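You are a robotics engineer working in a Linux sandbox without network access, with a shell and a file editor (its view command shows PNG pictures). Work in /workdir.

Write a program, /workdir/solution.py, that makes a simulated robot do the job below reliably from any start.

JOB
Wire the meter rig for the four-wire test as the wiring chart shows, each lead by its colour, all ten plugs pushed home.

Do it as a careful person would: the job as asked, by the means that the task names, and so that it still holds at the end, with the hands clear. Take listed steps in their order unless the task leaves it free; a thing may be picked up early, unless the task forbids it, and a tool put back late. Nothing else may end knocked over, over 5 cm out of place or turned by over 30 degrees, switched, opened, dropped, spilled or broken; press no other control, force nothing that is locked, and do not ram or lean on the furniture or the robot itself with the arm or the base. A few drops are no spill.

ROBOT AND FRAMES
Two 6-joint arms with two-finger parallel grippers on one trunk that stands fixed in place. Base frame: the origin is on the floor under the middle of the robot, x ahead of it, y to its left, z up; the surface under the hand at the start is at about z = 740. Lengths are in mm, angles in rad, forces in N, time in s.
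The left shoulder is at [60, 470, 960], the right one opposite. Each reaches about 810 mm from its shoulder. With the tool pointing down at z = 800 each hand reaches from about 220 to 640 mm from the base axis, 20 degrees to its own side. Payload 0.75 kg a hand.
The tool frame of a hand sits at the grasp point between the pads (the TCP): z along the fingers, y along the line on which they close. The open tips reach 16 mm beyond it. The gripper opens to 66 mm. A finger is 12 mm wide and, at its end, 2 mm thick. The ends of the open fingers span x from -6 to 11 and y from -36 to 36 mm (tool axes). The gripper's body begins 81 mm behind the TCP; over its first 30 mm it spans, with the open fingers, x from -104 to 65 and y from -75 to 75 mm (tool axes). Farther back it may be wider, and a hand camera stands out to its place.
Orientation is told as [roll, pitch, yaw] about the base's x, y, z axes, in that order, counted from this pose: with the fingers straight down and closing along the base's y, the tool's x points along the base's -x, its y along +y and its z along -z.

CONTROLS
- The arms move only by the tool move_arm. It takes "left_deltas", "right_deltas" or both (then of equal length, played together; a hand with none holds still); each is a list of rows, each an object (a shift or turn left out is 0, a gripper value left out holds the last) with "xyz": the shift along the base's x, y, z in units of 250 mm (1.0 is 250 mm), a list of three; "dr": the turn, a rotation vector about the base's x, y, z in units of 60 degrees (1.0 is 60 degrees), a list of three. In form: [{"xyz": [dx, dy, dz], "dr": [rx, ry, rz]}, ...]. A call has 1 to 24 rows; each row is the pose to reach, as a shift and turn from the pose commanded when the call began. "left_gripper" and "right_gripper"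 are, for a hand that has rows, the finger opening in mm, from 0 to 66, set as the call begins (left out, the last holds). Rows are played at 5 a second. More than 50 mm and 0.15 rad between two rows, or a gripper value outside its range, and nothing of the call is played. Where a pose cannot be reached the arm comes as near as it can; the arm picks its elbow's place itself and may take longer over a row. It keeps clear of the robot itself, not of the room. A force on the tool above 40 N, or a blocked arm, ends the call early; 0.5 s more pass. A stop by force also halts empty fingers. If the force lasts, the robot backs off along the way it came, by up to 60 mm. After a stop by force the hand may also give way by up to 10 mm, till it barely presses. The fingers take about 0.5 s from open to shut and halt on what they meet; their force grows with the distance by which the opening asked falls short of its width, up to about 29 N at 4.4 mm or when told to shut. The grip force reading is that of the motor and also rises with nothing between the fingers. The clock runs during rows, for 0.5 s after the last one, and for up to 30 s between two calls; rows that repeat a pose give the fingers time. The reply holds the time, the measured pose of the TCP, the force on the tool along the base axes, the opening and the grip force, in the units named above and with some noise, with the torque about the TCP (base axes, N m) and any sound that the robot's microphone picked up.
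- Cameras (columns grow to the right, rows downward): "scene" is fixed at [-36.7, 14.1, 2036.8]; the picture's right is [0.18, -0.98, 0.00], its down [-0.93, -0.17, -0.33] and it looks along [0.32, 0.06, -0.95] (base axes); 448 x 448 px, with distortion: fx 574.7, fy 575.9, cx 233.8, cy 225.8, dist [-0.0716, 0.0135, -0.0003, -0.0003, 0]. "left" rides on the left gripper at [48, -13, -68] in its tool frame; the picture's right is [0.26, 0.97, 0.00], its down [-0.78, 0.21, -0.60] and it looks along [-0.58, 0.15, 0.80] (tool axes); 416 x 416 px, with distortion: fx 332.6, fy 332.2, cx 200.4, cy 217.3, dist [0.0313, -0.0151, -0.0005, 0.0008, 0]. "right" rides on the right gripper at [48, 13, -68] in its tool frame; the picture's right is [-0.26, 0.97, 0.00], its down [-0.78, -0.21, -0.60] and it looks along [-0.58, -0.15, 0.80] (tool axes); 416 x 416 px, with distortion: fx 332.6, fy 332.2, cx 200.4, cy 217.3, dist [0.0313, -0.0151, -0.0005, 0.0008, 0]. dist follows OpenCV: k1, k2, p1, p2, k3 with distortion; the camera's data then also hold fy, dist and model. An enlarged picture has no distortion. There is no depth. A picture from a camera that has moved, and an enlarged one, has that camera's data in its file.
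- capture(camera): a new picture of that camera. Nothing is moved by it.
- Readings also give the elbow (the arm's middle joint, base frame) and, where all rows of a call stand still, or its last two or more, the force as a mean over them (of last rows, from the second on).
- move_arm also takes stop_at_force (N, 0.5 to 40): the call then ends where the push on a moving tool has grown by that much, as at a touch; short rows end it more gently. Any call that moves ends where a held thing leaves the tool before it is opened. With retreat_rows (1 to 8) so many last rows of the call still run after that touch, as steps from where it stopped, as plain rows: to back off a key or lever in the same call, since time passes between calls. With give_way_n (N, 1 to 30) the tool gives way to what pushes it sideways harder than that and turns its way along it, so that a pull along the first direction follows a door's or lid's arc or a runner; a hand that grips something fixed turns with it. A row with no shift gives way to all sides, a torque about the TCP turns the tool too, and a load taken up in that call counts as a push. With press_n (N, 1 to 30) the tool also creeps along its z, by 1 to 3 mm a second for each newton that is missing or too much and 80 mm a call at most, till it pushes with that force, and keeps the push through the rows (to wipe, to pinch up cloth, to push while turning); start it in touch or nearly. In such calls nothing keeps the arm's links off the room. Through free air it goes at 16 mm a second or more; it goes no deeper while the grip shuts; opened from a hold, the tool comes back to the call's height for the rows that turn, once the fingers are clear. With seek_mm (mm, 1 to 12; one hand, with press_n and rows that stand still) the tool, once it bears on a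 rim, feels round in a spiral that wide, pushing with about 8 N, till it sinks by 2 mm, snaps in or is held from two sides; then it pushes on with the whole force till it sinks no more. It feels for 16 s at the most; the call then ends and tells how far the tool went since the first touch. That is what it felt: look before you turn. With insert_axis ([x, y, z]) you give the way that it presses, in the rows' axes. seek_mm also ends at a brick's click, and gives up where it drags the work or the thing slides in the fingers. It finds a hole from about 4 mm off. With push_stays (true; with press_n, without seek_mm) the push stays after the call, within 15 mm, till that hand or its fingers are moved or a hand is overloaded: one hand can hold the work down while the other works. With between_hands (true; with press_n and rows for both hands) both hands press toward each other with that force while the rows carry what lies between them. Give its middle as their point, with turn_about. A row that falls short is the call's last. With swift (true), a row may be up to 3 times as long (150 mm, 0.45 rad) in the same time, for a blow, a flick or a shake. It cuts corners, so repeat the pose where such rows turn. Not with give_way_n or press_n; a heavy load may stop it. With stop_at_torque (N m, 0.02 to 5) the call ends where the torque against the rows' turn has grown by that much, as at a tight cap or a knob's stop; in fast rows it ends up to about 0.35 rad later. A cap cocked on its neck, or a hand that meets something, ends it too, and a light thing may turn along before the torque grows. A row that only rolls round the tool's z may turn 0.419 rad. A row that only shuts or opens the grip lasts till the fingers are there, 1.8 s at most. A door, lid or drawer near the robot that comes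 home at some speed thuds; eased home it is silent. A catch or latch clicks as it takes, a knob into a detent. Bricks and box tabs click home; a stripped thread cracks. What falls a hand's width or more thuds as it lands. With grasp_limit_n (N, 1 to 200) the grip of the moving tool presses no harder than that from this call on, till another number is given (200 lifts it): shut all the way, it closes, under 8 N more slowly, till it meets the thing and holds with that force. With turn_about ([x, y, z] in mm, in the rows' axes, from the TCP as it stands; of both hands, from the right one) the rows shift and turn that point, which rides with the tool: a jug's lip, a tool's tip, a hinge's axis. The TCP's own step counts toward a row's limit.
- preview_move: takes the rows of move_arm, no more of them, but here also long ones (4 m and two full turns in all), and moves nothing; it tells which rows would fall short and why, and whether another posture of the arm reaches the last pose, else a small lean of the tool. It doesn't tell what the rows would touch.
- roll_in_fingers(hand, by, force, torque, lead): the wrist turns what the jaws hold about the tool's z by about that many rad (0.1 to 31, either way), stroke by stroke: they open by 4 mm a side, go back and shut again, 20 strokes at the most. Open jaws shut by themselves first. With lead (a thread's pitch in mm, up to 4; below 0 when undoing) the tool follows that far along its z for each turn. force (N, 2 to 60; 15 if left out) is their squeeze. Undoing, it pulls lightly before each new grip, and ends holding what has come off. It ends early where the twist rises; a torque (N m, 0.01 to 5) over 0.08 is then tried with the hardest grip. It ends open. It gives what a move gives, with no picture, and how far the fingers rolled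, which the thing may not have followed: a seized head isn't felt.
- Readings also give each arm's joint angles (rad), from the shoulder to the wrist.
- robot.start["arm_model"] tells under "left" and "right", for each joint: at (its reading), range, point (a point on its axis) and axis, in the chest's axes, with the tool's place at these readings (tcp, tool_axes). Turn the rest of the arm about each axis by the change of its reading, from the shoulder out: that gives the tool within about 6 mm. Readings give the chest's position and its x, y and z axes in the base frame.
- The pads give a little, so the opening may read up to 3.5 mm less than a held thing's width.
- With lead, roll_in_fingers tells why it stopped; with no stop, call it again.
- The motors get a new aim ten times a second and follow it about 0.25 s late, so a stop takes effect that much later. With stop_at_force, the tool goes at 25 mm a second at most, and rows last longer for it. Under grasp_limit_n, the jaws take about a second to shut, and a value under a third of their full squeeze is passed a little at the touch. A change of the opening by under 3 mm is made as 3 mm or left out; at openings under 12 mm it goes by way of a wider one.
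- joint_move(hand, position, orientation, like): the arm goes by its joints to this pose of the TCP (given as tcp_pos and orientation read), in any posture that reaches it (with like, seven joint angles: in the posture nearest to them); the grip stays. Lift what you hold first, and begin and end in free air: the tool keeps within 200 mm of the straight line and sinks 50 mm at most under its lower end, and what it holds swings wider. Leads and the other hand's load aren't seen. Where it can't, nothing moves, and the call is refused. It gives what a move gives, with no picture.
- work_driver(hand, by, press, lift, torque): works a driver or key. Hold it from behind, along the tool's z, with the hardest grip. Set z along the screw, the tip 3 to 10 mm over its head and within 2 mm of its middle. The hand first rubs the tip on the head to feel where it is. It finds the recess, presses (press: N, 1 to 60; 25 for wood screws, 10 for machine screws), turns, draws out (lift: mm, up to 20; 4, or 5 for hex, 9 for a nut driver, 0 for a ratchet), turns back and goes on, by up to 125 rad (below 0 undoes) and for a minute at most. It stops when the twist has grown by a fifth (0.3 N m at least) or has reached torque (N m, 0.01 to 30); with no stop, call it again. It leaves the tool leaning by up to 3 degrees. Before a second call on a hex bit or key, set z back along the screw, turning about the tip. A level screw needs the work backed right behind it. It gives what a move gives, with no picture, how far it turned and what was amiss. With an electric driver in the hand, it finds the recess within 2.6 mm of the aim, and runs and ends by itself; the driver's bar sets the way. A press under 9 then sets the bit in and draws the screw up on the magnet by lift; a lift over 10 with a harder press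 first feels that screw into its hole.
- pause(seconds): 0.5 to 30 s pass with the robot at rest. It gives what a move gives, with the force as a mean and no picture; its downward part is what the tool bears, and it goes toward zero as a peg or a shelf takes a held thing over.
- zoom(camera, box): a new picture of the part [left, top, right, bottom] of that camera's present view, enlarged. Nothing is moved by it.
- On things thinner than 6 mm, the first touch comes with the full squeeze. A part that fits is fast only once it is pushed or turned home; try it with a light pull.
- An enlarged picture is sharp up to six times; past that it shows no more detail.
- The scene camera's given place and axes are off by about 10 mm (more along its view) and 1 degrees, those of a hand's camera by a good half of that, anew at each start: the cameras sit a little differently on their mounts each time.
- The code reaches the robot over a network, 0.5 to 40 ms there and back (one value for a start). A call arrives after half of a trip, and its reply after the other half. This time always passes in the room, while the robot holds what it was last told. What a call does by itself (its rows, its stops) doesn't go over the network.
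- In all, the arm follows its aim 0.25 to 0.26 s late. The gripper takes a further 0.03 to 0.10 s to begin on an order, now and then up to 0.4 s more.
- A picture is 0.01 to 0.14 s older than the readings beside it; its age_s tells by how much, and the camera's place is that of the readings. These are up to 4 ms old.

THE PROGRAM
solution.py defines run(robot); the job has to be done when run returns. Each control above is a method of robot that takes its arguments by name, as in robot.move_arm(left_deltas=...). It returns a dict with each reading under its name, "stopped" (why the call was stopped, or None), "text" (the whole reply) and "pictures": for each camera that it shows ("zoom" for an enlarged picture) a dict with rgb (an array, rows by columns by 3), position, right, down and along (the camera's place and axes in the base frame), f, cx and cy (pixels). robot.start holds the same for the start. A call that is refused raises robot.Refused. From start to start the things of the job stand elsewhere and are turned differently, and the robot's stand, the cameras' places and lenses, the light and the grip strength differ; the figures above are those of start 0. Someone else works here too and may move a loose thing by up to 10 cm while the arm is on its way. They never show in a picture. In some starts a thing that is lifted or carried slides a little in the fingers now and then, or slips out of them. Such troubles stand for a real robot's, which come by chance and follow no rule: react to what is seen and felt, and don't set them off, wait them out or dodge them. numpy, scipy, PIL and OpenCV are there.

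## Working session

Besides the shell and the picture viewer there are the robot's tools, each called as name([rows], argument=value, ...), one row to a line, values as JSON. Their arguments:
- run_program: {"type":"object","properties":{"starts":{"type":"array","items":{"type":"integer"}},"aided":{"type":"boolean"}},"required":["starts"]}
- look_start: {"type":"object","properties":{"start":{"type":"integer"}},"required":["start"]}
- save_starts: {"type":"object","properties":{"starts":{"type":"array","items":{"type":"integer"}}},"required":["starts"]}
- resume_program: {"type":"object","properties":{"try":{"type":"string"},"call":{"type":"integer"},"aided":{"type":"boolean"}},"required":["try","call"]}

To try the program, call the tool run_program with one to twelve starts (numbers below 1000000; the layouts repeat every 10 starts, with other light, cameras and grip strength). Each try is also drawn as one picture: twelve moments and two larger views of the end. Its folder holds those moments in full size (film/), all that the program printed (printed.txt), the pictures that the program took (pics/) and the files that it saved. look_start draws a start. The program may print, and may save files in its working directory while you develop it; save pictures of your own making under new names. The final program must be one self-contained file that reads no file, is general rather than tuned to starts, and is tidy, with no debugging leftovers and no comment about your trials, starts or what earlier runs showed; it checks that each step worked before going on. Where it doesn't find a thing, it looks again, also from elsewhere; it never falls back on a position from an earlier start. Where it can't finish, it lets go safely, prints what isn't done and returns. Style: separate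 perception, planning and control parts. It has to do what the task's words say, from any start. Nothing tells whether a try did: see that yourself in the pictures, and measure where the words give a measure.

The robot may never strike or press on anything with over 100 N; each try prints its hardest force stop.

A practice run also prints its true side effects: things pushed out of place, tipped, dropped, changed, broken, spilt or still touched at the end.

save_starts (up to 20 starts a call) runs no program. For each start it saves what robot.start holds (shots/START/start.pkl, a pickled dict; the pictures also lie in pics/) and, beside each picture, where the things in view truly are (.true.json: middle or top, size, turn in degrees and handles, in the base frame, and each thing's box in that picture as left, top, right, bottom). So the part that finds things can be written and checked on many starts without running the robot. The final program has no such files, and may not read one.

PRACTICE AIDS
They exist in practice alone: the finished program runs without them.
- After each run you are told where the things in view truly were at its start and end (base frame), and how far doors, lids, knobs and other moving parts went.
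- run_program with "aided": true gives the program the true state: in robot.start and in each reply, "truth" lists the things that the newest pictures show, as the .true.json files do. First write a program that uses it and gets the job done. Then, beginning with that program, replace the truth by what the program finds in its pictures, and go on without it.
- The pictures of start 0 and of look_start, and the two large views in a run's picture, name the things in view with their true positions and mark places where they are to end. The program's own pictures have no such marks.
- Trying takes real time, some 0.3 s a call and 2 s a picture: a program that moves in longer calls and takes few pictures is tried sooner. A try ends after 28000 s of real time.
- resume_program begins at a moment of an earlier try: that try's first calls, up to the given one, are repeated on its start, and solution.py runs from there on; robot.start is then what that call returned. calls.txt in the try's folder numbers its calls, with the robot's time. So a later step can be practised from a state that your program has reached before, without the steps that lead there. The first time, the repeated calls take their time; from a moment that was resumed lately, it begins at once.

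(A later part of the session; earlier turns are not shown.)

```bash
cd /workdir && cat src/45_plan.py
```

```text
# ======================================================================
# Planning
# ======================================================================

Grasp = namedtuple("Grasp", "pitch roll pinch backwards")
Step = namedtuple("Step", "plug socket side receiver keep_clear", defaults=((),))
Tug = namedtuple("Tug", "colour side pinch goal")
PLAIN_GRASP = Grasp(np.radians(15.0), 0.0, -19.0, False)


def tool_on_plug(grasp):
    """The tool's pose in the frame of the plug, with the fingertips clear of the mat."""
    rotation = tool_rotation(np.pi * grasp.backwards, grasp.pitch, grasp.roll)
    dip = 5.0 * abs(np.sin(grasp.pitch)) + (PICK_GAP / 2 + TIP_THICKNESS) * abs(np.sin(grasp.roll))
    return pose_of(rotation, (grasp.pinch, 0.0, max(-1.6, 1.0 + dip - BODY_HALF)) - rotation @ FINGERTIP)


def hand_points(gap):
    """Points on the fingers and on the gripper's body, in the tool frame."""
    fingers = [finger_corners(gap, sign, height)[4:] for sign in (1, -1) for height in np.arange(0.0, 96.0, 4.0)]
    middles = [(corners[:2] + corners[2:]) / 2 for corners in fingers]
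    body = np.array(list(product(np.linspace(-104, 65, 7), np.linspace(-75, 75, 7), (-81.0,))))
    return np.vstack(fingers + middles + [body, box_corners((35, -30, -90), (75, 30, -55))])


class Planner:
    """Chooses what to do next and how, from the wiring and the plugs that are in sockets."""

    HOVER, NEAREST_X = 70.0, 325.0
    EASY_BEND, LEAST_BEND = 1.1, 0.7

    def __init__(self, calibration, wiring, seated):
        self.calibration, self.wiring, self.seated = calibration, wiring, seated
        self.setbacks, self.asides, self.pinched, self.last_colour = Counter(), Counter(), [], None

    def failures(self, colour):
        return sum(self.setbacks[colour, side] for side in SIDES)

    def forgive(self, colour):
        for side in SIDES:
            del self.setbacks[colour, side]

    def sockets(self, colour):
        return [socket for socket, wanted in enumerate(self.wiring) if wanted == colour]

    def bend(self, side, tool):
        return self.calibration.arms[side].bend(tool)

    def clearance(self, tool, gap, but=None):
        """The distance from the hand to the stand, the rig, its lugs and the plugs in it."""
        points = apply(tool, hand_points(gap))
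        boxes = [(RIG_BOX.min(0), RIG_BOX.max(0)),
                 ((42.0, -RIG_HALF - 22.0, RIG_FOOT), (68.0, RIG_HALF + 22.0, RIG_FOOT + 5.0))]
        boxes += [((-PLUG_LENGTH, SOCKET_Y[socket] - 7.5, -7.5), (0.0, SOCKET_Y[socket] + 7.5, 7.5))
                  for socket in self.seated if socket != but]
        on_rig = apply(inverse(self.calibration.rig), points)
        return min(box_distance(points, (-999, -999, 0), (STAND_EDGE, 999, STAND_TOP)).min(),
                   *(box_distance(on_rig, *box).min() for box in boxes))

    def lies_before(self, plug, socket, depth=58.0, width=40.0):
        """Whether a loose plug lies so near a socket that a plug in it would be in the way."""
        ahead, aside, _ = apply(inverse(self.calibration.socket(socket)), middle_of(plug))
        return ahead > -depth and abs(aside) < width

    def grasp(self, side, plug, view=None):
        """The best way for that hand to take a loose plug, and its cost; None if there is none."""
        pinches = np.array([-19.0, -16.0, -22.0, -13.0, -25.0])
        costs = 0.15 * np.abs(pinches - np.roll(pinches, -self.failures(plug.colour))[0])
        if view:
            swept = np.array(list(product(np.arange(-6, 7, 1.5), (-13, -11, -9, 9, 11, 13), (4.0,))))
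            costs += 25.0 * view.clutter(apply(plug.pose, swept + np.outer(pinches, X)[:, None])).mean(1)
        best = None
        for (pitch, pitch_cost), roll, backwards in product(((15, 0), (22, 1), (30, 3), (3, 3)), (0, -12, 12, -24, 24),
                                                            (False, True)):
            for pinch, cost in zip(pinches, costs + pitch_cost + roll ** 2 / 40.0 + 20.0 * backwards):
                if best and cost >= best[1]:
                    continue
                grasp = Grasp(np.radians(pitch), np.radians(roll), pinch, backwards)
                tool = plug.pose @ tool_on_plug(grasp)
                bend = self.bend(side, shifted(tool, self.HOVER * Z))
                if bend < self.LEAST_BEND:
                    break
                cost += 10.0 * max(0.0, self.EASY_BEND - bend)
                if (not best or cost < best[1]) and all(self.clearance(shifted(tool, up * Z), PICK_GAP) > 2.5
                                                        for up in (0.0, 15.0, 30.0)):
                    best = grasp, cost
        return best

    def hover(self, side, plug, grasp, orbit):
        """A pose behind and over a grasp, swung round the plug, from which the camera shows all of it."""
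        tool, middle = plug.pose @ tool_on_plug(grasp), middle_of(plug)
        back = (15.0 + 65.0 * grasp.pitch) * turn(tool_heading(tool) * Z)[:, 0]
        for share, up in product((1.0, -1.0, 0.6, -0.6, 0.0), self.HOVER + np.array([-8.0, 12.0, 32.0])):
            swing = flat_pose(*middle, -SIDES[side] * orbit * share) @ pose_of(position=-middle)
            pose = swing @ shifted(tool, up * Z - back)
            if self.bend(side, pose) >= self.LEAST_BEND and self.clearance(pose, WIDE_GAP) > 12.0:
                return pose
        return shifted(tool, self.HOVER * Z)

    def seat(self, side, socket, held):
        """The plug's pose in the socket, rolled so that the arm reaches it with ease; None if it cannot."""
        for roll in (0, 10, 20, 28):
            seat = self.calibration.socket(socket) @ pose_of(turn(-SIDES[side] * np.radians(roll) * X))
            tool = seat @ inverse(held)
            if self.bend(side, tool) >= (1.3 if roll < 28 else self.EASY_BEND):
                return seat if self.clearance(tool, BODY_HALF * 2, but=socket) > 1.0 else None
        return None

    def servers(self, socket):
        """The hands that can push a plug into a socket, the nearer one first."""
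        held = inverse(tool_on_plug(PLAIN_GRASP))
        sides = sorted(SIDES, key=lambda side: -SIDES[side] * self.calibration.socket(socket)[1, 3])
        return sides[:1] + [side for side in sides[1:] if self.seat(side, socket, held) is not None]

    def taker(self, plug, servers=tuple(SIDES)):
        """The hand that had best take a loose plug, favouring those that can plug it in; None if neither can."""
        options = [(found[1] + 8.0 * (side not in servers) + 2.0 * (side != servers[0])
                    + 4.0 * self.setbacks[plug.colour, side], side)
                   for side, found in ((side, self.grasp(side, plug)) for side in SIDES) if found]
        return min(options)[1] if options else None

    def covered(self, colours, points, margin=25.0):
        """Which points lie where the cords of these leads will hang."""
        ahead, aside, _ = np.moveaxis(apply(inverse(self.calibration.rig), points), -1, 0)
        covered = np.zeros(aside.shape, bool)
        for colour in colours:
            left, right = (SOCKET_Y[socket] for socket in self.sockets(colour))
            depth = PLUG_LENGTH + 0.35 * np.sqrt(CORD_LENGTH ** 2 - (left - right) ** 2)
            covered |= (ahead > -depth - 0.5 * margin) & (aside < left + margin) & (aside > right - margin)
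        return covered

    def way_out(self, plug, colours):
        """How far a loose plug has to be moved to be clear of the cords of these leads."""
        shifts = np.multiply.outer(np.arange(0.0, 600.0, 20.0), [Y, -Y, -X])
        points = apply(plug.pose, np.outer([0.0, -PLUG_LENGTH], X)) + shifts[:, :, None]
        clear = ~self.covered(colours, points).any(-1) & (points[..., 0].min(-1) > self.NEAREST_X - PLUG_LENGTH)
        return 20.0 * np.argmax(clear.any(-1))

    def order(self, loose):
        """The order of the unfinished leads in which the fewest loose plugs end up under a cord."""
        colours = sorted({plug.colour for plug in loose})
        urgency = {colour: 400.0 * any(socket in self.seated for socket in self.sockets(colour))
                   + 200.0 * (colour == self.last_colour) + 5.0 * self.asides[colour] - 120.0 * self.failures(colour)
                   for colour in colours}
        costs = {}

        def clearing(colour, earlier):
            if (colour, earlier) not in costs:
                ways = [self.way_out(plug, earlier) for plug in loose if plug.colour == colour]
                costs[colour, earlier] = sum(way + 100.0 * (way > 0) for way in ways)
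            return costs[colour, earlier]

        return min(permutations(colours), key=lambda order: sum(
            clearing(colour, frozenset(order[:place])) + min(place, 1 + 0.1 * place) * urgency[colour]
            for place, colour in enumerate(order)))

    def pairs(self, colour, loose):
        """The loose plugs of a lead with their sockets, the one nearer the middle first."""
        sockets = [socket for socket in self.sockets(colour) if socket not in self.seated]
        plugs = sorted([plug for plug in loose if plug.colour == colour], key=lambda plug: -plug.score)
        if len(sockets) == 1 or len(plugs) == 1:
            return [(plug, min(sockets, key=lambda socket: abs(self.calibration.socket(socket)[1, 3] - plug.pose[1, 3])))
                    for plug in plugs]
        pairs = zip(sorted(plugs[:2], key=lambda plug: -plug.pose[1, 3]), sockets)
        return sorted(pairs, key=lambda pair: abs(pair[0].pose[1, 3]))

    def step_aside(self, plug, keep_clear):
        """The step that moves a loose plug out of the way; None if that has been tried enough."""
        side = self.taker(plug) if self.asides[plug.colour] < 5 else None
        if side:
            self.asides[plug.colour] += 1
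            return Step(plug, None, side, side, keep_clear)
        return None

    def next_step(self, loose):
        """The most promising step; None if no loose plug is wanted and within reach."""
        sure = [plug for plug in loose if plug.score >= 0.7]
        for plugs in (sure, loose):
            order = self.order(plugs)
            for colour in order:
                for plug, socket in self.pairs(colour, plugs):
                    servers = self.servers(socket)
                    side = self.taker(plug, servers)
                    if not side:
                        continue
                    self.last_colour = colour
                    for other in sorted(sure, key=lambda other: -abs(other.pose[1, 3])):
                        if other.colour == colour:
                            blocks = other is not plug and side in servers and self.lies_before(other, socket)
                        else:
                            blocks = self.way_out(other, [colour]) > 0
                        aside = blocks and self.step_aside(other, {colour, *order[:order.index(other.colour)]})
                        if aside:
                            return aside
                    return Step(plug, socket if side in servers else None, side, servers[0])
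        return None

    def resting_place(self, step, held, tool, loose, views):
        """A free place at which this hand can lay its plug down and the receiver can take it."""
        places = np.array([flat_pose(x, y, self.calibration.mat_z(x, y) + BODY_HALF, heading)
                           for x in np.arange(self.NEAREST_X, self.calibration.rig[0, 3] - 69.0, 12.0)
                           for y in np.arange(-348.0, 450.0, 12.0) for heading in np.radians((0, -35, 35, -70, 70))])
        footprint = np.array(list(product(np.arange(-44.0, 13.0, 3.0), np.arange(-15.0, 16.0, 3.0), (0.0,))))
        points = footprint @ places[:, :3, :3].transpose(0, 2, 1) + places[:, None, :3, 3]
        costs = 600.0 * np.max([view.clutter(points) for view in views], axis=0).mean(1)
        costs += 0.3 * np.linalg.norm(places[:, :2, 3] - tool[:2, 3], axis=1) + 100.0 * np.abs(places[:, 1, 0])
        costs += 500.0 * self.covered(step.keep_clear, points, 35.0).any(1)
        costs += 1.2 * np.maximum(0.0, 45.0 - SIDES[step.receiver] * places[:, 1, 3]) * (step.receiver != step.side)
        for other in loose:
            if other is not step.plug:
                costs += 300.0 * (np.linalg.norm(points - middle_of(other), axis=-1).min(1) < 25.0)
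        for socket in set(self.sockets(step.plug.colour)) & set(self.seated):
            rear = apply(self.calibration.socket(socket), -PLUG_LENGTH * X)
            costs += 10.0 * np.maximum(0.0, np.linalg.norm(points[:, 0] - rear, axis=1) - 0.82 * CORD_LENGTH)
        for place, roll in product(places[np.argsort(costs)], np.radians((0.0, 10.0, 20.0))):
            rolled = shifted(place, 9.0 * roll * Z) @ pose_of(turn(-SIDES[step.side] * roll * X))
            laying = rolled @ inverse(held)
            if (abs(tool_heading(laying) - tool_heading(tool)) < 2.1 and self.bend(step.side, laying) >= 0.9
                    and self.bend(step.receiver, place @ tool_on_plug(PLAIN_GRASP)) >= 0.9
                    and self.clearance(laying, PICK_GAP) > 5.0):
                return rolled
        return None

    def pinch(self, side, stretch):
        """The tool pose at which that hand pinches a stretch of cord on the mat; None if it cannot."""
        for pitch, roll, heading in product((0, 15, 30), (0, -12, 12), (0.0, np.pi)):
            rotation = tool_rotation(heading, *np.radians((pitch, roll)))
            tool = stretch @ pose_of(rotation, -rotation @ FINGERTIP - (CORD_RADIUS - 0.04 * pitch) * Z)
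            if self.bend(side, shifted(tool, self.HOVER * Z)) >= self.LEAST_BEND and all(
                    self.clearance(shifted(tool, up * Z), CORD_GAP) > 3.0 for up in (0.0, 15.0, 30.0)):
                return tool
        return None

    def tug(self, colour, loose, traces):
        """Where to take the cord of a plug that cannot be taken itself, and where to draw it; None if nowhere."""
        stuck = [middle_of(plug) for plug in loose if plug.colour == colour][:1]
        homes = [apply(self.calibration.socket(socket), -PLUG_LENGTH * X)
                 for socket in self.sockets(colour) if socket in self.seated]
        others = np.vstack([points for other, points in traces.items() if other != colour])

        def cost(stretch):
            place, beside = stretch[:3, 3], np.abs(apply(inverse(stretch), others)[:, :2])
            way = np.linalg.norm(place - stuck[0]) if stuck else -np.linalg.norm(place - homes[0]) if homes else -place[0]
            return (way + 4.0 * np.sum(np.all(beside < (9.0, CORD_GAP / 2 + 4.0), axis=1))
                    + 150.0 * sum(np.linalg.norm(place - tried) < 15.0 for tried in self.pinched))

        for stretch in sorted(cord_stretches(traces[colour]), key=cost):
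            place = stretch[:3, 3]
            goals = np.array([(x, place[1] + aside, place[2]) for x in (270.0, 300.0, 330.0)
                              for aside in np.arange(-150.0, 151.0, 15.0)])
            gains = np.minimum(np.linalg.norm(goals - (stuck or [place])[0], axis=1), 230.0) - 0.5 * goals[:, 0]
            for home in homes:
                slack = 0.92 * CORD_LENGTH - np.linalg.norm(place - stuck[0]) if stuck else np.linalg.norm(place - home)
                gains -= 3.0 * np.maximum(0.0, np.linalg.norm(goals - home, axis=1) - slack)
            gains -= 0.1 * np.abs(goals[:, 1] - place[1])
            for side in sorted(SIDES, key=lambda side: -SIDES[side] * place[1]):
                tool = self.pinch(side, stretch)
                for goal in goals[np.argsort(-gains)[:20]] if tool is not None else ():
                    end = shifted(tool, goal - place)
                    if self.bend(side, end) >= self.LEAST_BEND and self.clearance(end, CORD_GAP) > 10.0:
                        self.pinched.append(place)
                        return Tug(colour, side, tool, end)
        return None
```

```bash
cd /workdir && cat src/70_work.py
```

```text
# ======================================================================
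# Control: pushing a plug into a socket
# ======================================================================


class Insertion:
    """One hand's try at putting the plug that it holds into a socket.

    The arm is soft and gives under the push, and a plug that is askew by two degrees jams.
    """

    BORE_DEPTH, SAG = 6.5, 0.4
    RIM_PUSH, USUAL_PUSH, HARDEST_PUSH, SWAY = 9.0, 16.0, 22.0, 4.0
    HIGHEST_READING, LONGEST_LEAD, MOST_SINKS = 35.0, 72.0, 12

    def __init__(self, hand, held, seat, axes):
        self.hand, self.held, self.seat, self.axes = hand, held, shifted(seat, -self.SAG * Z), axes
        self.tip, self.pin, self.axis = apply(held, PLUG_TIP), apply(held, 0.5 * PLUG_TIP), axes[:, 0]
        slanted = axes.T @ (self.axis + 0.45 * unit((seat[:3, 3] - hand.model.kinematics.points[0]) * (X + Y)))
        self.slant = slanted[1] / slanted[0]

    def tip_place(self):
        """Where the pin's tip is from the mouth of the socket, along the rig's axes."""
        return self.axes.T @ (apply(self.hand.pose, self.tip) - self.seat[:3, 3])

    def give(self, point):
        return self.axes.T @ self.hand.compliance(point, self.hand.pose)[:3] @ self.axes

    def leaning(self, depth):
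        """The tool pose with the pin's tip at that depth, leaned so that the push will set it straight."""
        push = self.USUAL_PUSH * self.axes @ (1.0, self.slant, 0.0)
        twist = self.hand.compliance(self.tip, self.seat @ inverse(self.held))[3:] @ push
        at_tip = pose_of(turn(twist) @ self.seat[:3, :3], self.seat[:3, 3] + depth * self.axis)
        return along(at_tip, -PIN_LENGTH) @ inverse(self.held)

    def line_up(self):
        self.hand.move(self.leaning(-20.0))
        for out in (13.0, 7.0, 2.0):
            self.hand.slide(-self.axes @ (self.tip_place() + out * X), self.tip)

    def enter(self):
        """Feel the tip into the socket; returns the force reading of free travel, or None if it meets the rim."""
        hand, give, first = self.hand, self.give(self.tip)[:, 0], self.tip_place()[0]
        command, trim, free = np.zeros(3), np.zeros(3), [hand.force]
        for _ in range(20):
            place = self.tip_place()
            force = max(0.0, command[0] - place[0] + first) / give[0]
            debug(f'   enter {place[0] - PIN_LENGTH:.1f} N {force:.1f}', place[1:], hand.force, debug_truth(hand))
            if place[0] > self.BORE_DEPTH:
                return np.mean(free[-3:], axis=0)
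            if place[0] < 1.5:
                free.append(hand.force)
            trim[1:] -= 0.6 * place[1:] * (force < 2.0)
            advance = max(2.0, 0.8 * give[0] * (force > 1.0))
            wanted = np.r_[command[0] + advance, give[1:] * (force + 0.5 * advance / give[0])] + trim
            if force > self.RIM_PUSH or hand.press(self.axes @ (wanted - command)):
                break
            command = wanted
        debug('  rim')
        return None

    def drive(self, free):
        """Push harder and harder, then sway and sink till the plug runs true; returns whether it snapped in."""
        hand, give, level, sinks = self.hand, self.give(self.pin), self.tip_place()[2], 0
        hand.has_heard("snap")
        for _ in range(40):
            force, rise = self.axes.T @ (free - hand.force), self.tip_place()[2] - level
            debug(f'   push {self.tip_place()[0] - PIN_LENGTH:.1f} N {force[0]:.1f}', np.r_[force[1:], rise], hand.force, hand.heard, debug_truth(hand))
            if "snap" in hand.heard or sinks > self.MOST_SINKS or rise < -2.5:
                break
            room = min(self.HARDEST_PUSH - force[0], self.HIGHEST_READING - np.linalg.norm(hand.force),
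                       (self.LONGEST_LEAD - hand.lead) / 3.0)
            sinks += bool(sinks or room < 2.0)
            more, aside = min(0.7 * room, 1.5), self.slant * force[0] + self.SWAY * np.sin(sinks) - force[1]
            shift = self.axes @ give @ (more, self.slant * more + np.clip(0.7 * aside, -3.5, 3.5), 0.0)
            if hand.press(shift - (0.8 if sinks else 0.6 * rise) * Z):
                break
        debug('  pushed', f'N {force[0]:.1f}', hand.force, np.linalg.norm(hand.force).round(1), hand.heard, 'bend', hand.angles[2].round(2), 'sways', sinks, hand.reply['stopped'] and 'STOP')
        hand.unload(self.pin)
        return hand.has_heard("snap")

    def regrip(self):
        """Let the plug right itself in the socket, and take it anew; returns the force reading of free travel."""
        hand, place = self.hand, self.tip_place()
        hand.grip(PICK_GAP)
        hand.relax()
        for back in (5.0, 2.0, 0.0):
            hand.slide(self.axes @ (place - back * X - self.tip_place()), self.tip)
        free = hand.force
        hand.grip(0.0, rows=4)
        return free

    def push_home(self, free=None):
        """Push the plug on from part way in; returns whether it snapped in."""
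        for _ in range(3):
            free = self.regrip() if free is None else free
            if self.hand.holds_plug and self.drive(free):
                return True
            free = None
        return False

    def pull_out(self):
        """Draw the plug straight back, clear of the socket; returns whether it came."""
        hand = self.hand
        hand.unload(self.tip)
        while self.tip_place()[0] > 4.0:
            if (np.linalg.norm(hand.force) > self.HIGHEST_READING - 6.0 or hand.lead > self.LONGEST_LEAD - 10.0
                    or hand.press(self.axes @ (self.give(self.tip) @ (-1.5, -1.5 * self.slant, 0.0) - X))):
                hand.unload(self.tip)
                return False
        hand.relax()
        hand.slide(-self.axes @ (self.tip_place() + 28.0 * X), self.tip, pace=6.0)
        return True


# ======================================================================
# Control: the job
# ======================================================================


class Wirer:
    """Takes the plugs to their sockets, one checked step at a time."""

    LIFT, LANE = 58.0, 85.0
    ORBITS = (0.5, 0.0, -0.45, 0.15)
    AIMS = ((0.0, 0.0), (0.0, -0.6), (1.5, 0.0), (-1.5, 0.0), (0.0, 1.4), (0.0, -1.8))
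    CORD_GRIP, FULL_GRIP = 8.0, 200.0
    MOST_STEPS, MOST_TUGS = 70, 10

    def __init__(self, bench, wiring):
        self.bench, self.wiring, self.calibration = bench, wiring, bench.calibration
        self.planner = Planner(bench.calibration, wiring, bench.seated)

    def grasp(self, hand, plug, view=None):
        found = self.planner.grasp(hand.side, plug, view)
        if not found:
            raise Trouble(f"the {hand.side} hand cannot take the {plug.colour} plug")
        return found[0]

    def approach(self, hand, plug):
        """Hover over a loose plug until two pictures agree on how it lies; returns it and the grasp."""
        pictures, grasp = [], self.grasp(hand, plug)
        for orbit in self.ORBITS:
            hand.travel(self.planner.hover(hand.side, plug, grasp, orbit), gap=WIDE_GAP)
            seen, view = self.bench.look_again(hand, plug)
            if not seen:
                continue
            pictures.append(view.picture)
            exact = fit_lying_plug(pictures[-2:], seen) if len(pictures) > 1 else None
            if exact:
                return exact, self.grasp(hand, exact, view)
            found = self.planner.grasp(hand.side, seen)
            plug, grasp = (seen, found[0]) if found else (plug, grasp)
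        raise Trouble(f"the pictures do not agree on how the {plug.colour} plug lies")

    def lower(self, hand, tool, gap):
        """Lower the open fingers to a tool pose."""
        place = apply(tool, FINGERTIP)
        hand.move(shifted(tool, 60.0 * Z), shifted(tool, 40.0 * Z), gap=gap, hold=1)
        hand.move(shifted(tool, 22.0 * Z))
        for up in (12.0, 4.0, 0.0):
            hand.slide(place + up * Z - apply(hand.pose, FINGERTIP), FINGERTIP)
        way = hand.bring(FINGERTIP, place, 1.3, tries=2)
        debug('  down', way, hand.force)
        if np.linalg.norm(way) > 3.5:
            raise Trouble(f"the {hand.side} hand's fingers do not get down")

    def close_on(self, hand, plug, tool):
        """Take hold of a plug; returns its pose in the tool frame."""
        self.lower(hand, tool, PICK_GAP)
        hand.grip(0.0, rows=4, grasp_limit_n=self.FULL_GRIP)
        debug('  gap', hand.gap)
        if not hand.holds_plug:
            raise Trouble(f"the fingers shut to {hand.gap:.1f} mm instead of on the {plug.colour} plug")
        return squared(inverse(hand.pose) @ plug.pose)

    def lift(self, hand, plug):
        """Raise a plug that has just been gripped, first drawing it from under any that are home."""
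        under = max(apply(inverse(self.calibration.rig) @ plug.pose, PLUG_BOX)[:, 0]) + PLUG_LENGTH
        if under > 0 and any(self.planner.lies_before(plug, socket, 85.0, 35.0) for socket in self.bench.seated):
            hand.slide(7.0 * Z)
            hand.slide(-under * self.calibration.rig[:3, 0])
            hand.slide((self.LIFT - 7.0) * Z, hold=1)
        else:
            hand.slide(self.LIFT * Z, hold=1)

    def carry(self, hand, held, goal):
        """Take the plug to a pose by way of the lane before the rig, high enough to clear all plugs."""
        rig, route = self.calibration.rig, []
        for pose in (hand.pose @ held, goal):
            ahead, _, up = apply(inverse(rig), pose[:3, 3])
            way = min(0.0, -self.LANE - ahead), 0.0, RIG_FOOT + BODY_HALF + self.LIFT - up
            route.append(shifted(pose, rig[:3, :3] @ way))
        above = shifted(goal, (route[1][2, 3] - goal[2, 3]) * Z)
        hand.move(*(pose @ inverse(held) for pose in (*route, above, goal)), pace=22.0, hold=1)

    def withdraw(self, hand, distance=55.0):
        """Open the fingers a little and draw them back along themselves."""
        hand.grip(PICK_GAP)
        hand.relax()
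        hand.slide(-15.0 * hand.pose[:3, 2], pace=8.0)
        hand.move(shifted(hand.pose, (distance - 15.0) * Z), hold=1)

    def lay_down(self, hand, held, place):
        self.carry(hand, held, shifted(place, 22.0 * Z))
        middle = apply(held, PLUG_MIDDLE)
        for up in (10.0, 2.0):
            hand.slide(apply(place, PLUG_MIDDLE) + up * Z - apply(hand.pose, middle), middle)
        self.withdraw(hand, Planner.HOVER)

    def leave_in(self, hand, socket, snapped):
        """Let go of a plug in a socket, and see how it sits."""
        colour = self.wiring[socket]
        if snapped:
            self.bench.seated[socket] = Plug(colour, self.calibration.socket(socket), 0.0)
            self.planner.forgive(colour)
        self.withdraw(hand)
        self.bench.see_socket(hand, socket, colour)

    def finish(self, insertion, socket, free=None):
        """Push home a plug that is part way in, or else draw it out; returns whether the hand has left it in."""
        snapped = insertion.push_home(free)
        if not snapped and insertion.hand.holds_plug and insertion.pull_out():
            return False
        self.leave_in(insertion.hand, socket, snapped)
        return True

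    def plug_in(self, hand, socket, held):
        """Carry the held plug to its socket and push it home; returns None then, else how it is held."""
        axes = self.calibration.rig[:3, :3]
        for aim in (None, *self.AIMS):
            seen = self.bench.see_held(hand, self.wiring[socket], held)
            seat = None if seen is None else self.planner.seat(hand.side, socket, seen)
            held = held if seen is None else seen
            if seat is None:
                break
            if aim is None:
                self.carry(hand, held, along(seat, -46.0))
                continue
            insertion = Insertion(hand, held, shifted(seat, axes[:, 1:] @ aim), axes)
            insertion.line_up()
            free = insertion.enter()
            if free is None:
                insertion.pull_out()
            elif self.finish(insertion, socket, free):
                return None
        return held

    def take_step(self, hand, step):
        """Pick a loose plug up, and plug it in or lay it down elsewhere."""
        colour = step.plug.colour
        plug, grasp = self.approach(hand, step.plug)
        debug('  grasp', np.degrees(grasp[:2]), float(grasp[2]), grasp[3], pose_step(plug.pose) * DEG)
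        held = self.close_on(hand, plug, plug.pose @ tool_on_plug(grasp))
        self.lift(hand, plug)
        if step.socket is None:
            seen = self.bench.see_held(hand, colour, held)
            held = held if seen is None else seen
        else:
            held = self.plug_in(hand, step.socket, held)
            if held is None:
                return
        place = self.planner.resting_place(step, held, hand.pose, self.bench.loose, self.bench.views)
        if place is None:
            raise Trouble(f"there is no place to lay the {colour} plug down")
        debug('  lay', pose_step(place) * DEG)
        self.lay_down(hand, held, place)
        if step.socket is not None:
            raise Trouble(f"the {colour} plug did not go into its socket")

    def push_again(self, hand, step):
        """Take hold of a plug that stands out of its socket and push it home, or else put it in anew."""
        socket = self.calibration.socket(step.socket)
        del self.bench.seated[step.socket]
        out = apply(inverse(socket), step.plug.pose[:3, 3])[0]
        plug = step.plug._replace(pose=along(socket, out))
        held = inverse(tool_on_plug(self.grasp(hand, plug)))
        insertion = Insertion(hand, held, socket, socket[:3, :3])
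        tool = insertion.leaning(PIN_LENGTH + out)
        hand.travel(shifted(tool, Planner.HOVER * Z))
        self.close_on(hand, plug, tool)
        if not self.finish(insertion, step.socket) and self.plug_in(hand, step.socket, held) is not None:
            raise Trouble(f"the {plug.colour} plug did not go home")

    def tug(self, hand, tug):
        """Draw a plug into the open by its cord, held so lightly that it slips if it is caught."""
        self.planner.forgive(tug.colour)
        hand.travel(shifted(tug.pinch, Planner.HOVER * Z))
        self.lower(hand, tug.pinch, CORD_GAP)
        hand.grip(0.0, rows=8, grasp_limit_n=self.CORD_GRIP)
        debug('  gap', hand.gap)
        hand.slide(Planner.HOVER * Z)
        hand.move(shifted(tug.goal, Planner.HOVER * Z), shifted(tug.goal, 15.0 * Z), pace=15.0)
        debug('  gap', hand.gap)
        self.withdraw(hand, Planner.HOVER)

    def let_go(self, hand):
        """Leave in its socket or put down on the mat whatever is still held, and raise the hand."""
        hand.relax()
        ahead, aside, up = apply(inverse(self.calibration.rig) @ hand.pose, FINGERTIP)
        if hand.holds_plug:
            socket = np.argmin(np.abs(np.subtract(SOCKET_Y, aside)))
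            if ahead > -BODY_LENGTH and np.hypot(aside - SOCKET_Y[socket], up) < BODY_HALF:
                return self.leave_in(hand, socket, snapped=False)
            if up > RIG_FOOT + 14.0:
                with suppress(Trouble):
                    hand.slide(min(0.0, -self.LANE - ahead) * self.calibration.rig[:3, 0])
                    hand.slide((RIG_FOOT + 10.0 - up) * Z)
        self.withdraw(hand, Planner.HOVER)

    def open_sockets(self):
        return [socket for socket in range(len(self.wiring)) if not self.bench.is_home(socket)]

    def choose(self):
        """The method to go on with, the lead it deals with and its plan; None if there is none."""
        bench, planner = self.bench, self.planner
        for socket in self.open_sockets():
            if socket in bench.seated:
                side = planner.servers(socket)[0]
                return self.push_again, self.wiring[socket], Step(bench.seated[socket], socket, side, side)
        colours = {self.wiring[socket] for socket in self.open_sockets()}
        for look in (bench.survey, bench.search):
            debug_tag(look.__name__)
            look(colours)
            debug('loose', *(f'{p.colour[:3]}({middle_of(p)[0]:.0f},{middle_of(p)[1]:.0f},{np.degrees(heading_of(p.pose)):.0f};{p.score:.2f})' for p in bench.loose))
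            step = planner.next_step(bench.loose)
            if step and planner.failures(step.plug.colour) < 4:
                return self.take_step, step.plug.colour, step
        unseen = self.open_sockets()
        bench.inspect(unseen, self.wiring)
        if any(socket in bench.seated for socket in unseen):
            return self.open_sockets() and self.choose()
        traces = trace_cords([view.picture for view in bench.views], self.calibration)
        for colour in sorted(colours, key=lambda colour: -planner.failures(colour)):
            tug = len(planner.pinched) < self.MOST_TUGS and planner.tug(colour, bench.loose, traces)
            if tug:
                return self.tug, colour, tug
        return step and (self.take_step, step.plug.colour, step)

    def go_on(self):
        """Take the next step; returns whether there was one."""
        if any([hand.has_heard("pop") for hand in self.bench.hands.values()]) or not self.open_sockets():
            debug_tag('inspect')
            self.bench.inspect(list(self.bench.seated), self.wiring)
        choice = self.open_sockets() and self.choose()
        if not choice:
            return False
        method, colour, plan = choice
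        debug('STEP', method.__name__, colour, *((middle_of(plan.plug)[:2].round(), plan[1:]) if isinstance(plan, Step) else (plan.side, pose_step(plan.pinch)[:2].round(), pose_step(plan.goal)[:2].round())))
        debug_tag('step')
        hand = self.bench.hands[plan.side]
        try:
            method(hand, plan)
        except Trouble as trouble:
            debug('TROUBLE', trouble)
            self.planner.setbacks[colour, plan.side] += 1
            self.let_go(hand)
        self.bench.park(hand)
        return True

    def wire(self):
        for _ in range(self.MOST_STEPS):
            try:
                if not self.go_on():
                    return
            except Trouble as trouble:
                debug('TROUBLE2', trouble)
                self.bench.clear_hands()
```

```bash
cd /workdir && cat src/00_head.py src/50_hand.py src/60_bench.py
```

```text
"""Wire the meter rig for the four-wire test with five patch leads.

Lengths are in mm and angles in rad; a pose is a 4 x 4 matrix in the base frame.
A plug's frame sits on the front of its body with x along the pin. The rig's frame
sits mid-way along the row of sockets with x into them, y to the left and z up.
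"""

from collections import Counter, namedtuple
from contextlib import suppress
from itertools import permutations, product

import cv2
import numpy as np
from scipy.ndimage import median_filter
from scipy.spatial import ConvexHull
from scipy.spatial.transform import Rotation

SIDES = {"left": 1.0, "right": -1.0}
FINGERS_DOWN = np.diag([-1.0, 1.0, -1.0])
ELBOW_STRAIGHT = 0.21
WIDEST_HEADING = 1.95
PICTURE_SIZE = 416
EDGES_PER_CLUE = 6.0
TABLE_Z = 740.0
STAND_EDGE, STAND_TOP = 190.0, 835.0

# A finger's end in the tool frame.
TIP_Z, TIP_FRONT, TIP_REAR, TIP_THICKNESS = 15.1, -1.3, 8.7, 1.7
FINGERTIP = np.array([(TIP_FRONT + TIP_REAR) / 2, 0.0, TIP_Z])
WIDE_GAP, PICK_GAP, CORD_GAP = 66.0, 22.0, 16.0

# The plugs.
BODY_LENGTH, BODY_HALF, PIN_LENGTH, PLUG_LENGTH = 32.0, 6.0, 16.5, 42.0
CORD_LENGTH, CORD_RADIUS = 390.0, 1.6

# The rig: its sockets from left to right, and the heights of its top and foot over them.
SOCKET_Y = (213.0, 173.0, 111.0, 71.0, 9.0, -31.0, -71.0, -111.0, -173.0, -213.0)
RED_SOCKETS = (1, 2, 4, 5, 8)
RIG_TOP, RIG_FOOT, RIG_DEPTH, RIG_HALF = 22.0, -34.0, 110.0, 241.0
SOCKET_Z = TABLE_Z - RIG_FOOT
# ======================================================================
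# Control: one hand
# ======================================================================


class Trouble(Exception):
    """A step did not work."""


class Hand:
    """Moves one hand to true poses, leading each joint by the lag of its friction."""

    ROW_TURN, ROWS = 0.11, 24
    LAG = np.array([0.001, 0.0125, 0.005, 0.002, 0.002, 0.002])

    def __init__(self, robot, side, model):
        self.robot, self.side, self.model = robot, side, model
        self.heard = ""
        self.read(robot.start)
        self.aim = self.angles.copy()

    def read(self, reply):
        self.reported = reported_tool(reply, self.side)
        rounded = np.array(reply[f"{self.side}_joint angles"])[Kinematics.MOVING]
        self.angles = self.model.kinematics.solve(self.reported, rounded)[0]
        self.gap = reply[f"{self.side}_finger_gap"]
        self.force = np.array(reply[f"{self.side}_ft_force"])
        self.heard += str(reply.get("heard") or "")
        debug_set(self, reply)

    def has_heard(self, sound):
        """Whether that sound was heard since this was last asked."""
        heard, self.heard = sound in self.heard, self.heard.replace(sound, "")
        return heard

    @property
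    def pose(self):
        return self.model.tool(self.angles)

    def look(self, box=(0, 0, PICTURE_SIZE, PICTURE_SIZE)):
        """A picture of that part of the hand camera's view."""
        data = self.robot.zoom(camera=self.side, box=[int(edge) for edge in box])["pictures"]["zoom"]
        return HandPicture(data, self.model, self.angles, self.gap)

    @property
    def holds_plug(self):
        return 7.5 <= self.gap <= 13.3

    def look_closely(self, size=PICTURE_SIZE // 2):
        """The whole view in four enlarged parts."""
        return [self.look((left, top, left + size, top + size))
                for left, top in product((0, PICTURE_SIZE - size), repeat=2)]

    def look_at(self, points):
        """An enlarged picture of these points."""
        lens = self.robot.start["pictures"][self.side]
        local = apply(inverse(self.pose @ self.model.mount), points)
        pixels = local[:, :2] / np.maximum(local[:, 2:], 1.0) * lens["f"] + (lens["cx"], lens["cy"])
        pixels = np.clip(pixels, 0, PICTURE_SIZE)
        size = np.clip(np.ptp(pixels, axis=0).max(), PICTURE_SIZE // 5, PICTURE_SIZE).round()
        corner = np.clip((pixels.min(0) + pixels.max(0) - size) / 2, 0, PICTURE_SIZE - size).round()
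        return self.look(np.r_[corner, corner + size])

    def send(self, steps, gap=None, **options):
        """Play rows of shift and turn; returns why the call was stopped, if it was."""
        options[f"{self.side}_deltas"] = [{"xyz": (step[:3] / 250.0).tolist(), "dr": (step[3:] * 3 / np.pi).tolist()}
                                          for step in steps]
        if gap is not None:
            options[f"{self.side}_gripper"] = float(gap)
        try:
            reply = self.robot.move_arm(**options)
        except self.robot.Refused as refusal:
            raise Trouble(f"a move of the {self.side} arm was refused: {refusal}") from refusal
        self.read(reply)
        if reply["stopped"]:
            self.relax()
        return reply["stopped"]

    def path(self, poses, pace):
        """Joint angles along straight lines through the poses, slowing down toward the last."""
        path, start = [self.angles], self.pose
        for end in poses:
            gap = pose_gap(start, end)
            count = int(np.ceil(max(np.linalg.norm(gap[:3]) / pace, np.linalg.norm(gap[3:]) / self.ROW_TURN, 1e-6)))
            shares = np.arange(1, count + 1) / count
            if end is poses[-1] and count > 1:
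                shares = np.r_[shares[:-1], 1.0 - 0.3 / count, 1.0]
            for share in shares:
                angles, miss = self.model.solve(blend(start, end, share), path[-1])
                if miss > 1.0:
                    raise Trouble(f"the {self.side} arm cannot reach {end[:3, 3].round()}")
                path.append(angles)
            start = end

    def move(self, *poses, pace=30.0, hold=0, gap=None):
        """Go through the poses in free air."""
        path = self.path(poses, pace)
        slack, aims = np.clip(self.aim - self.angles, -self.LAG, self.LAG), []
        for before, angles in zip(path, path[1:]):
            slack = np.clip(slack + 10.0 * (angles - before), -self.LAG, self.LAG)
            aims.append(angles + slack)
        aims += aims[-1:] * hold
        for first in range(0, len(aims), self.ROWS):
            chunk = aims[first:first + self.ROWS]
            stopped = self.send([pose_gap(self.model.tool(self.aim), self.model.tool(aim)) for aim in chunk], gap)
            if stopped:
                raise Trouble(f"the {self.side} arm was stopped: {stopped}")
            self.aim = chunk[-1]
        self.aim = self.angles + slack

    def travel(self, pose, gap=None):
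        """Go to a far pose, turning the wrist the way that stays within its range."""
        first, last = tool_heading(self.pose), tool_heading(pose)
        middle = pose_of(tool_rotation((first + last) / 2, 0.2), blend(self.pose, pose, 0.5)[:3, 3])
        route = (middle, pose) if abs(last - first) > 2.0 else (pose,)
        self.move(*route, pace=40.0, hold=1, gap=gap)

    def point_jacobian(self, point, angles):
        """How a point of the tool frame shifts and turns with each joint."""
        tool, jacobian = self.model.kinematics.jacobian(angles + self.model.offsets)
        return np.vstack([jacobian[:3] + np.cross(jacobian[3:].T, tool[:3, :3] @ point).T, jacobian[3:]])

    def compliance(self, point, pose):
        """How far a point of the tool frame shifts and turns for each newton along the base axes, at a tool pose."""
        jacobian = self.point_jacobian(point, self.model.solve(pose, self.angles)[0])
        return jacobian / Kinematics.STIFFNESS @ jacobian[:3].T

    def slide(self, shift, point=(0.0, 0.0, 0.0), pace=10.0, hold=0, gap=None):
        """Shift a point of the tool frame in free air. Rows that do not turn are played more exactly."""
        jacobian = self.point_jacobian(point, self.angles)
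        to_joints, to_point = np.linalg.inv(jacobian)[:, :3], jacobian[:3]
        start, command = self.aim - self.angles, np.array(shift, float)
        for _ in range(60):
            slack = np.clip(start + to_joints @ command, -self.LAG, self.LAG)
            command += 0.7 * (shift - to_point @ (start + to_joints @ command - slack))
        count = min(int(np.linalg.norm(shift) / pace) + 1, self.ROWS - hold)
        shares = np.r_[np.arange(1, count + 1) / count, np.ones(hold)]
        stopped = self.send([np.r_[command - (1.0 - share) * np.asarray(shift), np.zeros(3)] for share in shares], gap)
        if stopped:
            raise Trouble(f"the {self.side} arm was stopped: {stopped}")
        self.aim = self.angles + slack

    def press(self, shift, rows=1):
        """Shift the command while the hand is in touch with something; returns why it was stopped, if it was."""
        aim = self.model.solve(shifted(self.model.tool(self.aim), shift), self.aim)[0]
        stopped = self.send([np.r_[shift, np.zeros(3)] * (row + 1) / rows for row in range(rows)])
        if not stopped:
            self.aim = aim
        return stopped

    @property
    def lead(self):
        """How far the command lies from where the hand is."""
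        return np.linalg.norm(pose_gap(self.pose, self.model.tool(self.aim))[:3])

    def unload(self, point):
        """Take back the push on a point of the tool frame."""
        self.press(self.compliance(point, self.pose)[:3] @ self.force, rows=2)

    def relax(self):
        """Take the pose that the hand is in as its command."""
        self.aim = self.angles.copy()

    def grip(self, gap, rows=3, **options):
        self.send([np.zeros(6)] * rows, gap, **options)

    def bring(self, point, place, within, tries=3):
        """Slide a point of the tool frame to a place; returns what is left of the way."""
        for attempt in range(tries + 1):
            way = place - apply(self.pose, point)
            if np.linalg.norm(way) < within or attempt == tries:
                return way
            self.slide(way, point)
# ======================================================================
# Control: looking round the bench
# ======================================================================


def side_pose(side, x, y, z, heading=0.0, pitch=0.0, roll=0.0):
    """A tool pose given in degrees for the left hand, mirrored for the right one."""
    sign = SIDES[side]
    return pose_of(tool_rotation(*np.radians([sign * heading, pitch, -sign * roll])), (x, sign * y, z))


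class Bench:
    """Both hands, and what their cameras have found out."""

    LOOKOUT = (405, 330, 1060, -95, -15)
    OTHER_VIEWS = ((400, 70, 950, -8, 0), (300, 110, 960, -8, -12), (330, 330, 980, -8, -12), (440, 310, 960, -8, -8))
    FINGER_VIEWS = ((400, 330, 980, 17, 35), (400, 380, 1020, 35, 50), (380, 330, 900, 0, -15))
    SEARCH_VIEWS = ((330, 70, 950, -12, 17), (350, 160, 920, -9, 14), (380, 280, 950, -30, 14))
    RIG_VIEWS = ((-90, 150, 90, 0, 15, 0), (-50, 190, 55, -20, 25, 0), (-40, 110, 110, 20, 5, 0),
                 (-130, 60, 60, -25, 20, 0), (-45, 30, 55, 0, 25, 20), (-45, -40, 55, 0, 25, 30),
                 (-140, -20, 70, 10, 30, 5), (-45, 100, 50, 0, 15, 25), (-65, 180, 50, 0, 15, 0))
    SOCKET_VIEWS = ((-45, 10, 60, 0, 12, 10), (-70, 30, 65, -15, 15, 10), (-35, 0, 75, 10, 10, 20))
    CHART_VIEWS = ((380, 100, 1020, -17, 60), (380, 130, 1020, -33, 52), (400, 120, 1030, -20, 42), (380, 60, 1020, -3, 60))
    HOME_WITHIN = 2.3

    def __init__(self, robot):
        self.calibration = Calibration(robot.start)
        self.hands = {side: Hand(robot, side, self.calibration.arms[side]) for side in SIDES}
        self.seated, self.loose, self.views = {}, [], []

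    def park(self, hand):
        hand.travel(side_pose(hand.side, *self.LOOKOUT), gap=WIDE_GAP)

    def clear_hands(self):
        """Open the fingers and take both hands up and away, as far as they will go."""
        for hand, _ in product(self.hands.values(), range(3)):
            with suppress(Trouble):
                hand.relax()
                if hand.pose[2, 3] < SOCKET_Z + 100.0:
                    hand.grip(max(hand.gap, PICK_GAP))
                    hand.slide(-60.0 * hand.pose[:3, 2])
                self.park(hand)

    def calibrate(self):
        for hand in self.hands.values():
            self.see_fingers(hand)
        for hand in self.hands.values():
            self.search_rig(hand)
            self.see_rig(hand)
            self.park(hand)

    def see_fingers(self, hand):
        for view in self.FINGER_VIEWS:
            hand.move(side_pose(hand.side, *view), gap=WIDE_GAP, hold=1)
            fit = fit_fingers(hand.look(), hand.look_closely(), hand.gap, hand.model.mount)
            debug('fingers', hand.side, fit and (fit.found, fit.share))
            if fit:
                return self.calibration.add_fingers(hand.side, fit)
        raise Trouble(f"the {hand.side} camera does not show its fingers")

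    def search_rig(self, hand):
        for view in self.SEARCH_VIEWS:
            hand.move(side_pose(hand.side, *view), hold=2)
            details = hand.look_closely()
            fit = find_rig(hand.look(), details)
            debug('search', hand.side, fit and (fit.found, fit.share))
            if fit:
                self.calibration.add_sighting(hand.side, details[0], fit)
                return self.calibration.solve()
        raise Trouble(f"the {hand.side} camera does not find the rig")

    def see_rig(self, hand):
        """Sight the rig from many postures, which tells the joints' offsets."""
        calibration = self.calibration
        for view in self.RIG_VIEWS:
            pose = shifted(calibration.rig @ side_pose(hand.side, *view), -0.7 * calibration.rig[1, 3] * Y)
            angles, miss = hand.model.solve(pose, hand.angles)
            if miss > 0.1 or angles[2] < 0.7:
                debug('skip', view)
                continue
            hand.move(pose, hold=2)
            details = hand.look_closely()
            hand.model.note_mount(hand.reported, details[0].told)
            fit = fit_rig(details, calibration.rig, 7.0) or fit_rig(details, calibration.rig, 16.0)
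            debug(' view', fit and (fit.found, round(fit.share, 2)))
            if fit:
                calibration.add_sighting(hand.side, details[0], fit)
                misses = calibration.solve()
        debug('misses', misses, 'offsets', np.degrees(hand.model.offsets), 'rig', pose_step(calibration.rig) * [1, 1, 1, 57.3, 57.3, 57.3])

    def read_wiring(self):
        """The colour of the lead that belongs in each socket."""
        for hand in self.hands.values():
            for view in self.CHART_VIEWS:
                hand.travel(side_pose(hand.side, *view))
                wiring = read_chart(hand.look(), self.calibration.rig)
                if wiring:
                    self.park(hand)
                    return wiring
            self.park(hand)
        raise Trouble("the wiring chart cannot be read")

    def mat_view(self, picture, *bounds):
        solids = [Solid(apply(self.calibration.rig, RIG_BOX))]
        solids += [Solid(apply(plug.pose, np.vstack([PLUG_BODY.corners, PLUG_RELIEF.corners])))
                   for plug in self.seated.values()]
        return MatView(picture, self.calibration, solids, *bounds)

    def possible(self, plugs):
        """The plugs without those that would lie inside the rig."""
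        into = inverse(self.calibration.rig)
        return [plug for plug in plugs
                if box_distance(apply(into @ plug.pose, 0.5 * PLUG_TIP), RIG_BOX.min(0), RIG_BOX.max(0)) > -3.0]

    def survey(self, colours):
        """Find the loose plugs from both lookouts."""
        self.views = [self.mat_view(picture) for hand in self.hands.values() for picture in hand.look_closely(244)]
        self.loose = self.possible(distinct([plug for view in self.views for plug in view.plugs(colours)]))

    def search(self, colours):
        """Look for more loose plugs from other places."""
        for hand in self.hands.values():
            for view in self.OTHER_VIEWS:
                hand.travel(side_pose(hand.side, *view))
                self.views.append(self.mat_view(hand.look()))
                self.loose = self.possible(distinct(self.loose + self.views[-1].plugs(colours)))
            self.park(hand)

    def look_again(self, hand, plug):
        """A close look at a loose plug: the plug as it seems to lie now, if it is seen, and the view of it."""
        middle = middle_of(plug)
        for picture in (lambda: hand.look_at(middle + box_corners((-50, -50, 0), (50, 50, 12))), hand.look):
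            view = self.mat_view(picture(), middle[:2] - 150.0, middle[:2] + 150.0)
            near = [seen for seen in self.possible(view.plugs([plug.colour], 0.5))
                    if np.linalg.norm(middle_of(seen) - middle) < (70.0 if seen.score > 0.65 else 15.0)]
            if near:
                return min(near, key=lambda seen: np.linalg.norm(middle_of(seen) - middle)), view
        return None, None

    def see_held(self, hand, colour, held):
        """The pose of the plug in the tool frame."""
        if not hand.holds_plug:
            raise Trouble(f"the {colour} plug is not in the fingers")
        return fit_held_plug(hand.look_at(apply(hand.pose @ held, PLUG_BOX)), colour, held, hand.gap)

    def see_socket(self, hand, socket, colour):
        """Note the plug that the hand's camera sees in a socket; returns whether it sees one."""
        seat = self.calibration.socket(socket)
        plug = fit_seated_plug(hand.look_at(apply(seat, PLUG_BOX * 1.2)), colour, seat)
        if plug:
            self.seated[socket] = plug
        return plug is not None

    def inspect(self, sockets, wiring):
        """See what is in these sockets, from more places where no plug is seen to be home."""
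        for hand in self.hands.values():
            sign = SIDES[hand.side]
            own = [socket for socket in sockets if sign * self.calibration.socket(socket)[1, 3] > 0]
            for socket in sorted(own, key=lambda socket: sign * socket):
                seat = self.calibration.socket(socket)
                self.seated.pop(socket, None)
                for view in self.SOCKET_VIEWS:
                    hand.travel(seat @ side_pose(hand.side, *view), gap=WIDE_GAP)
                    if self.see_socket(hand, socket, wiring[socket]) and self.is_home(socket):
                        break
            if own:
                self.park(hand)

    def is_home(self, socket):
        plug = self.seated.get(socket)
        return bool(plug) and apply(inverse(self.calibration.socket(socket)), plug.pose[:3, 3])[0] > -self.HOME_WITHIN
```

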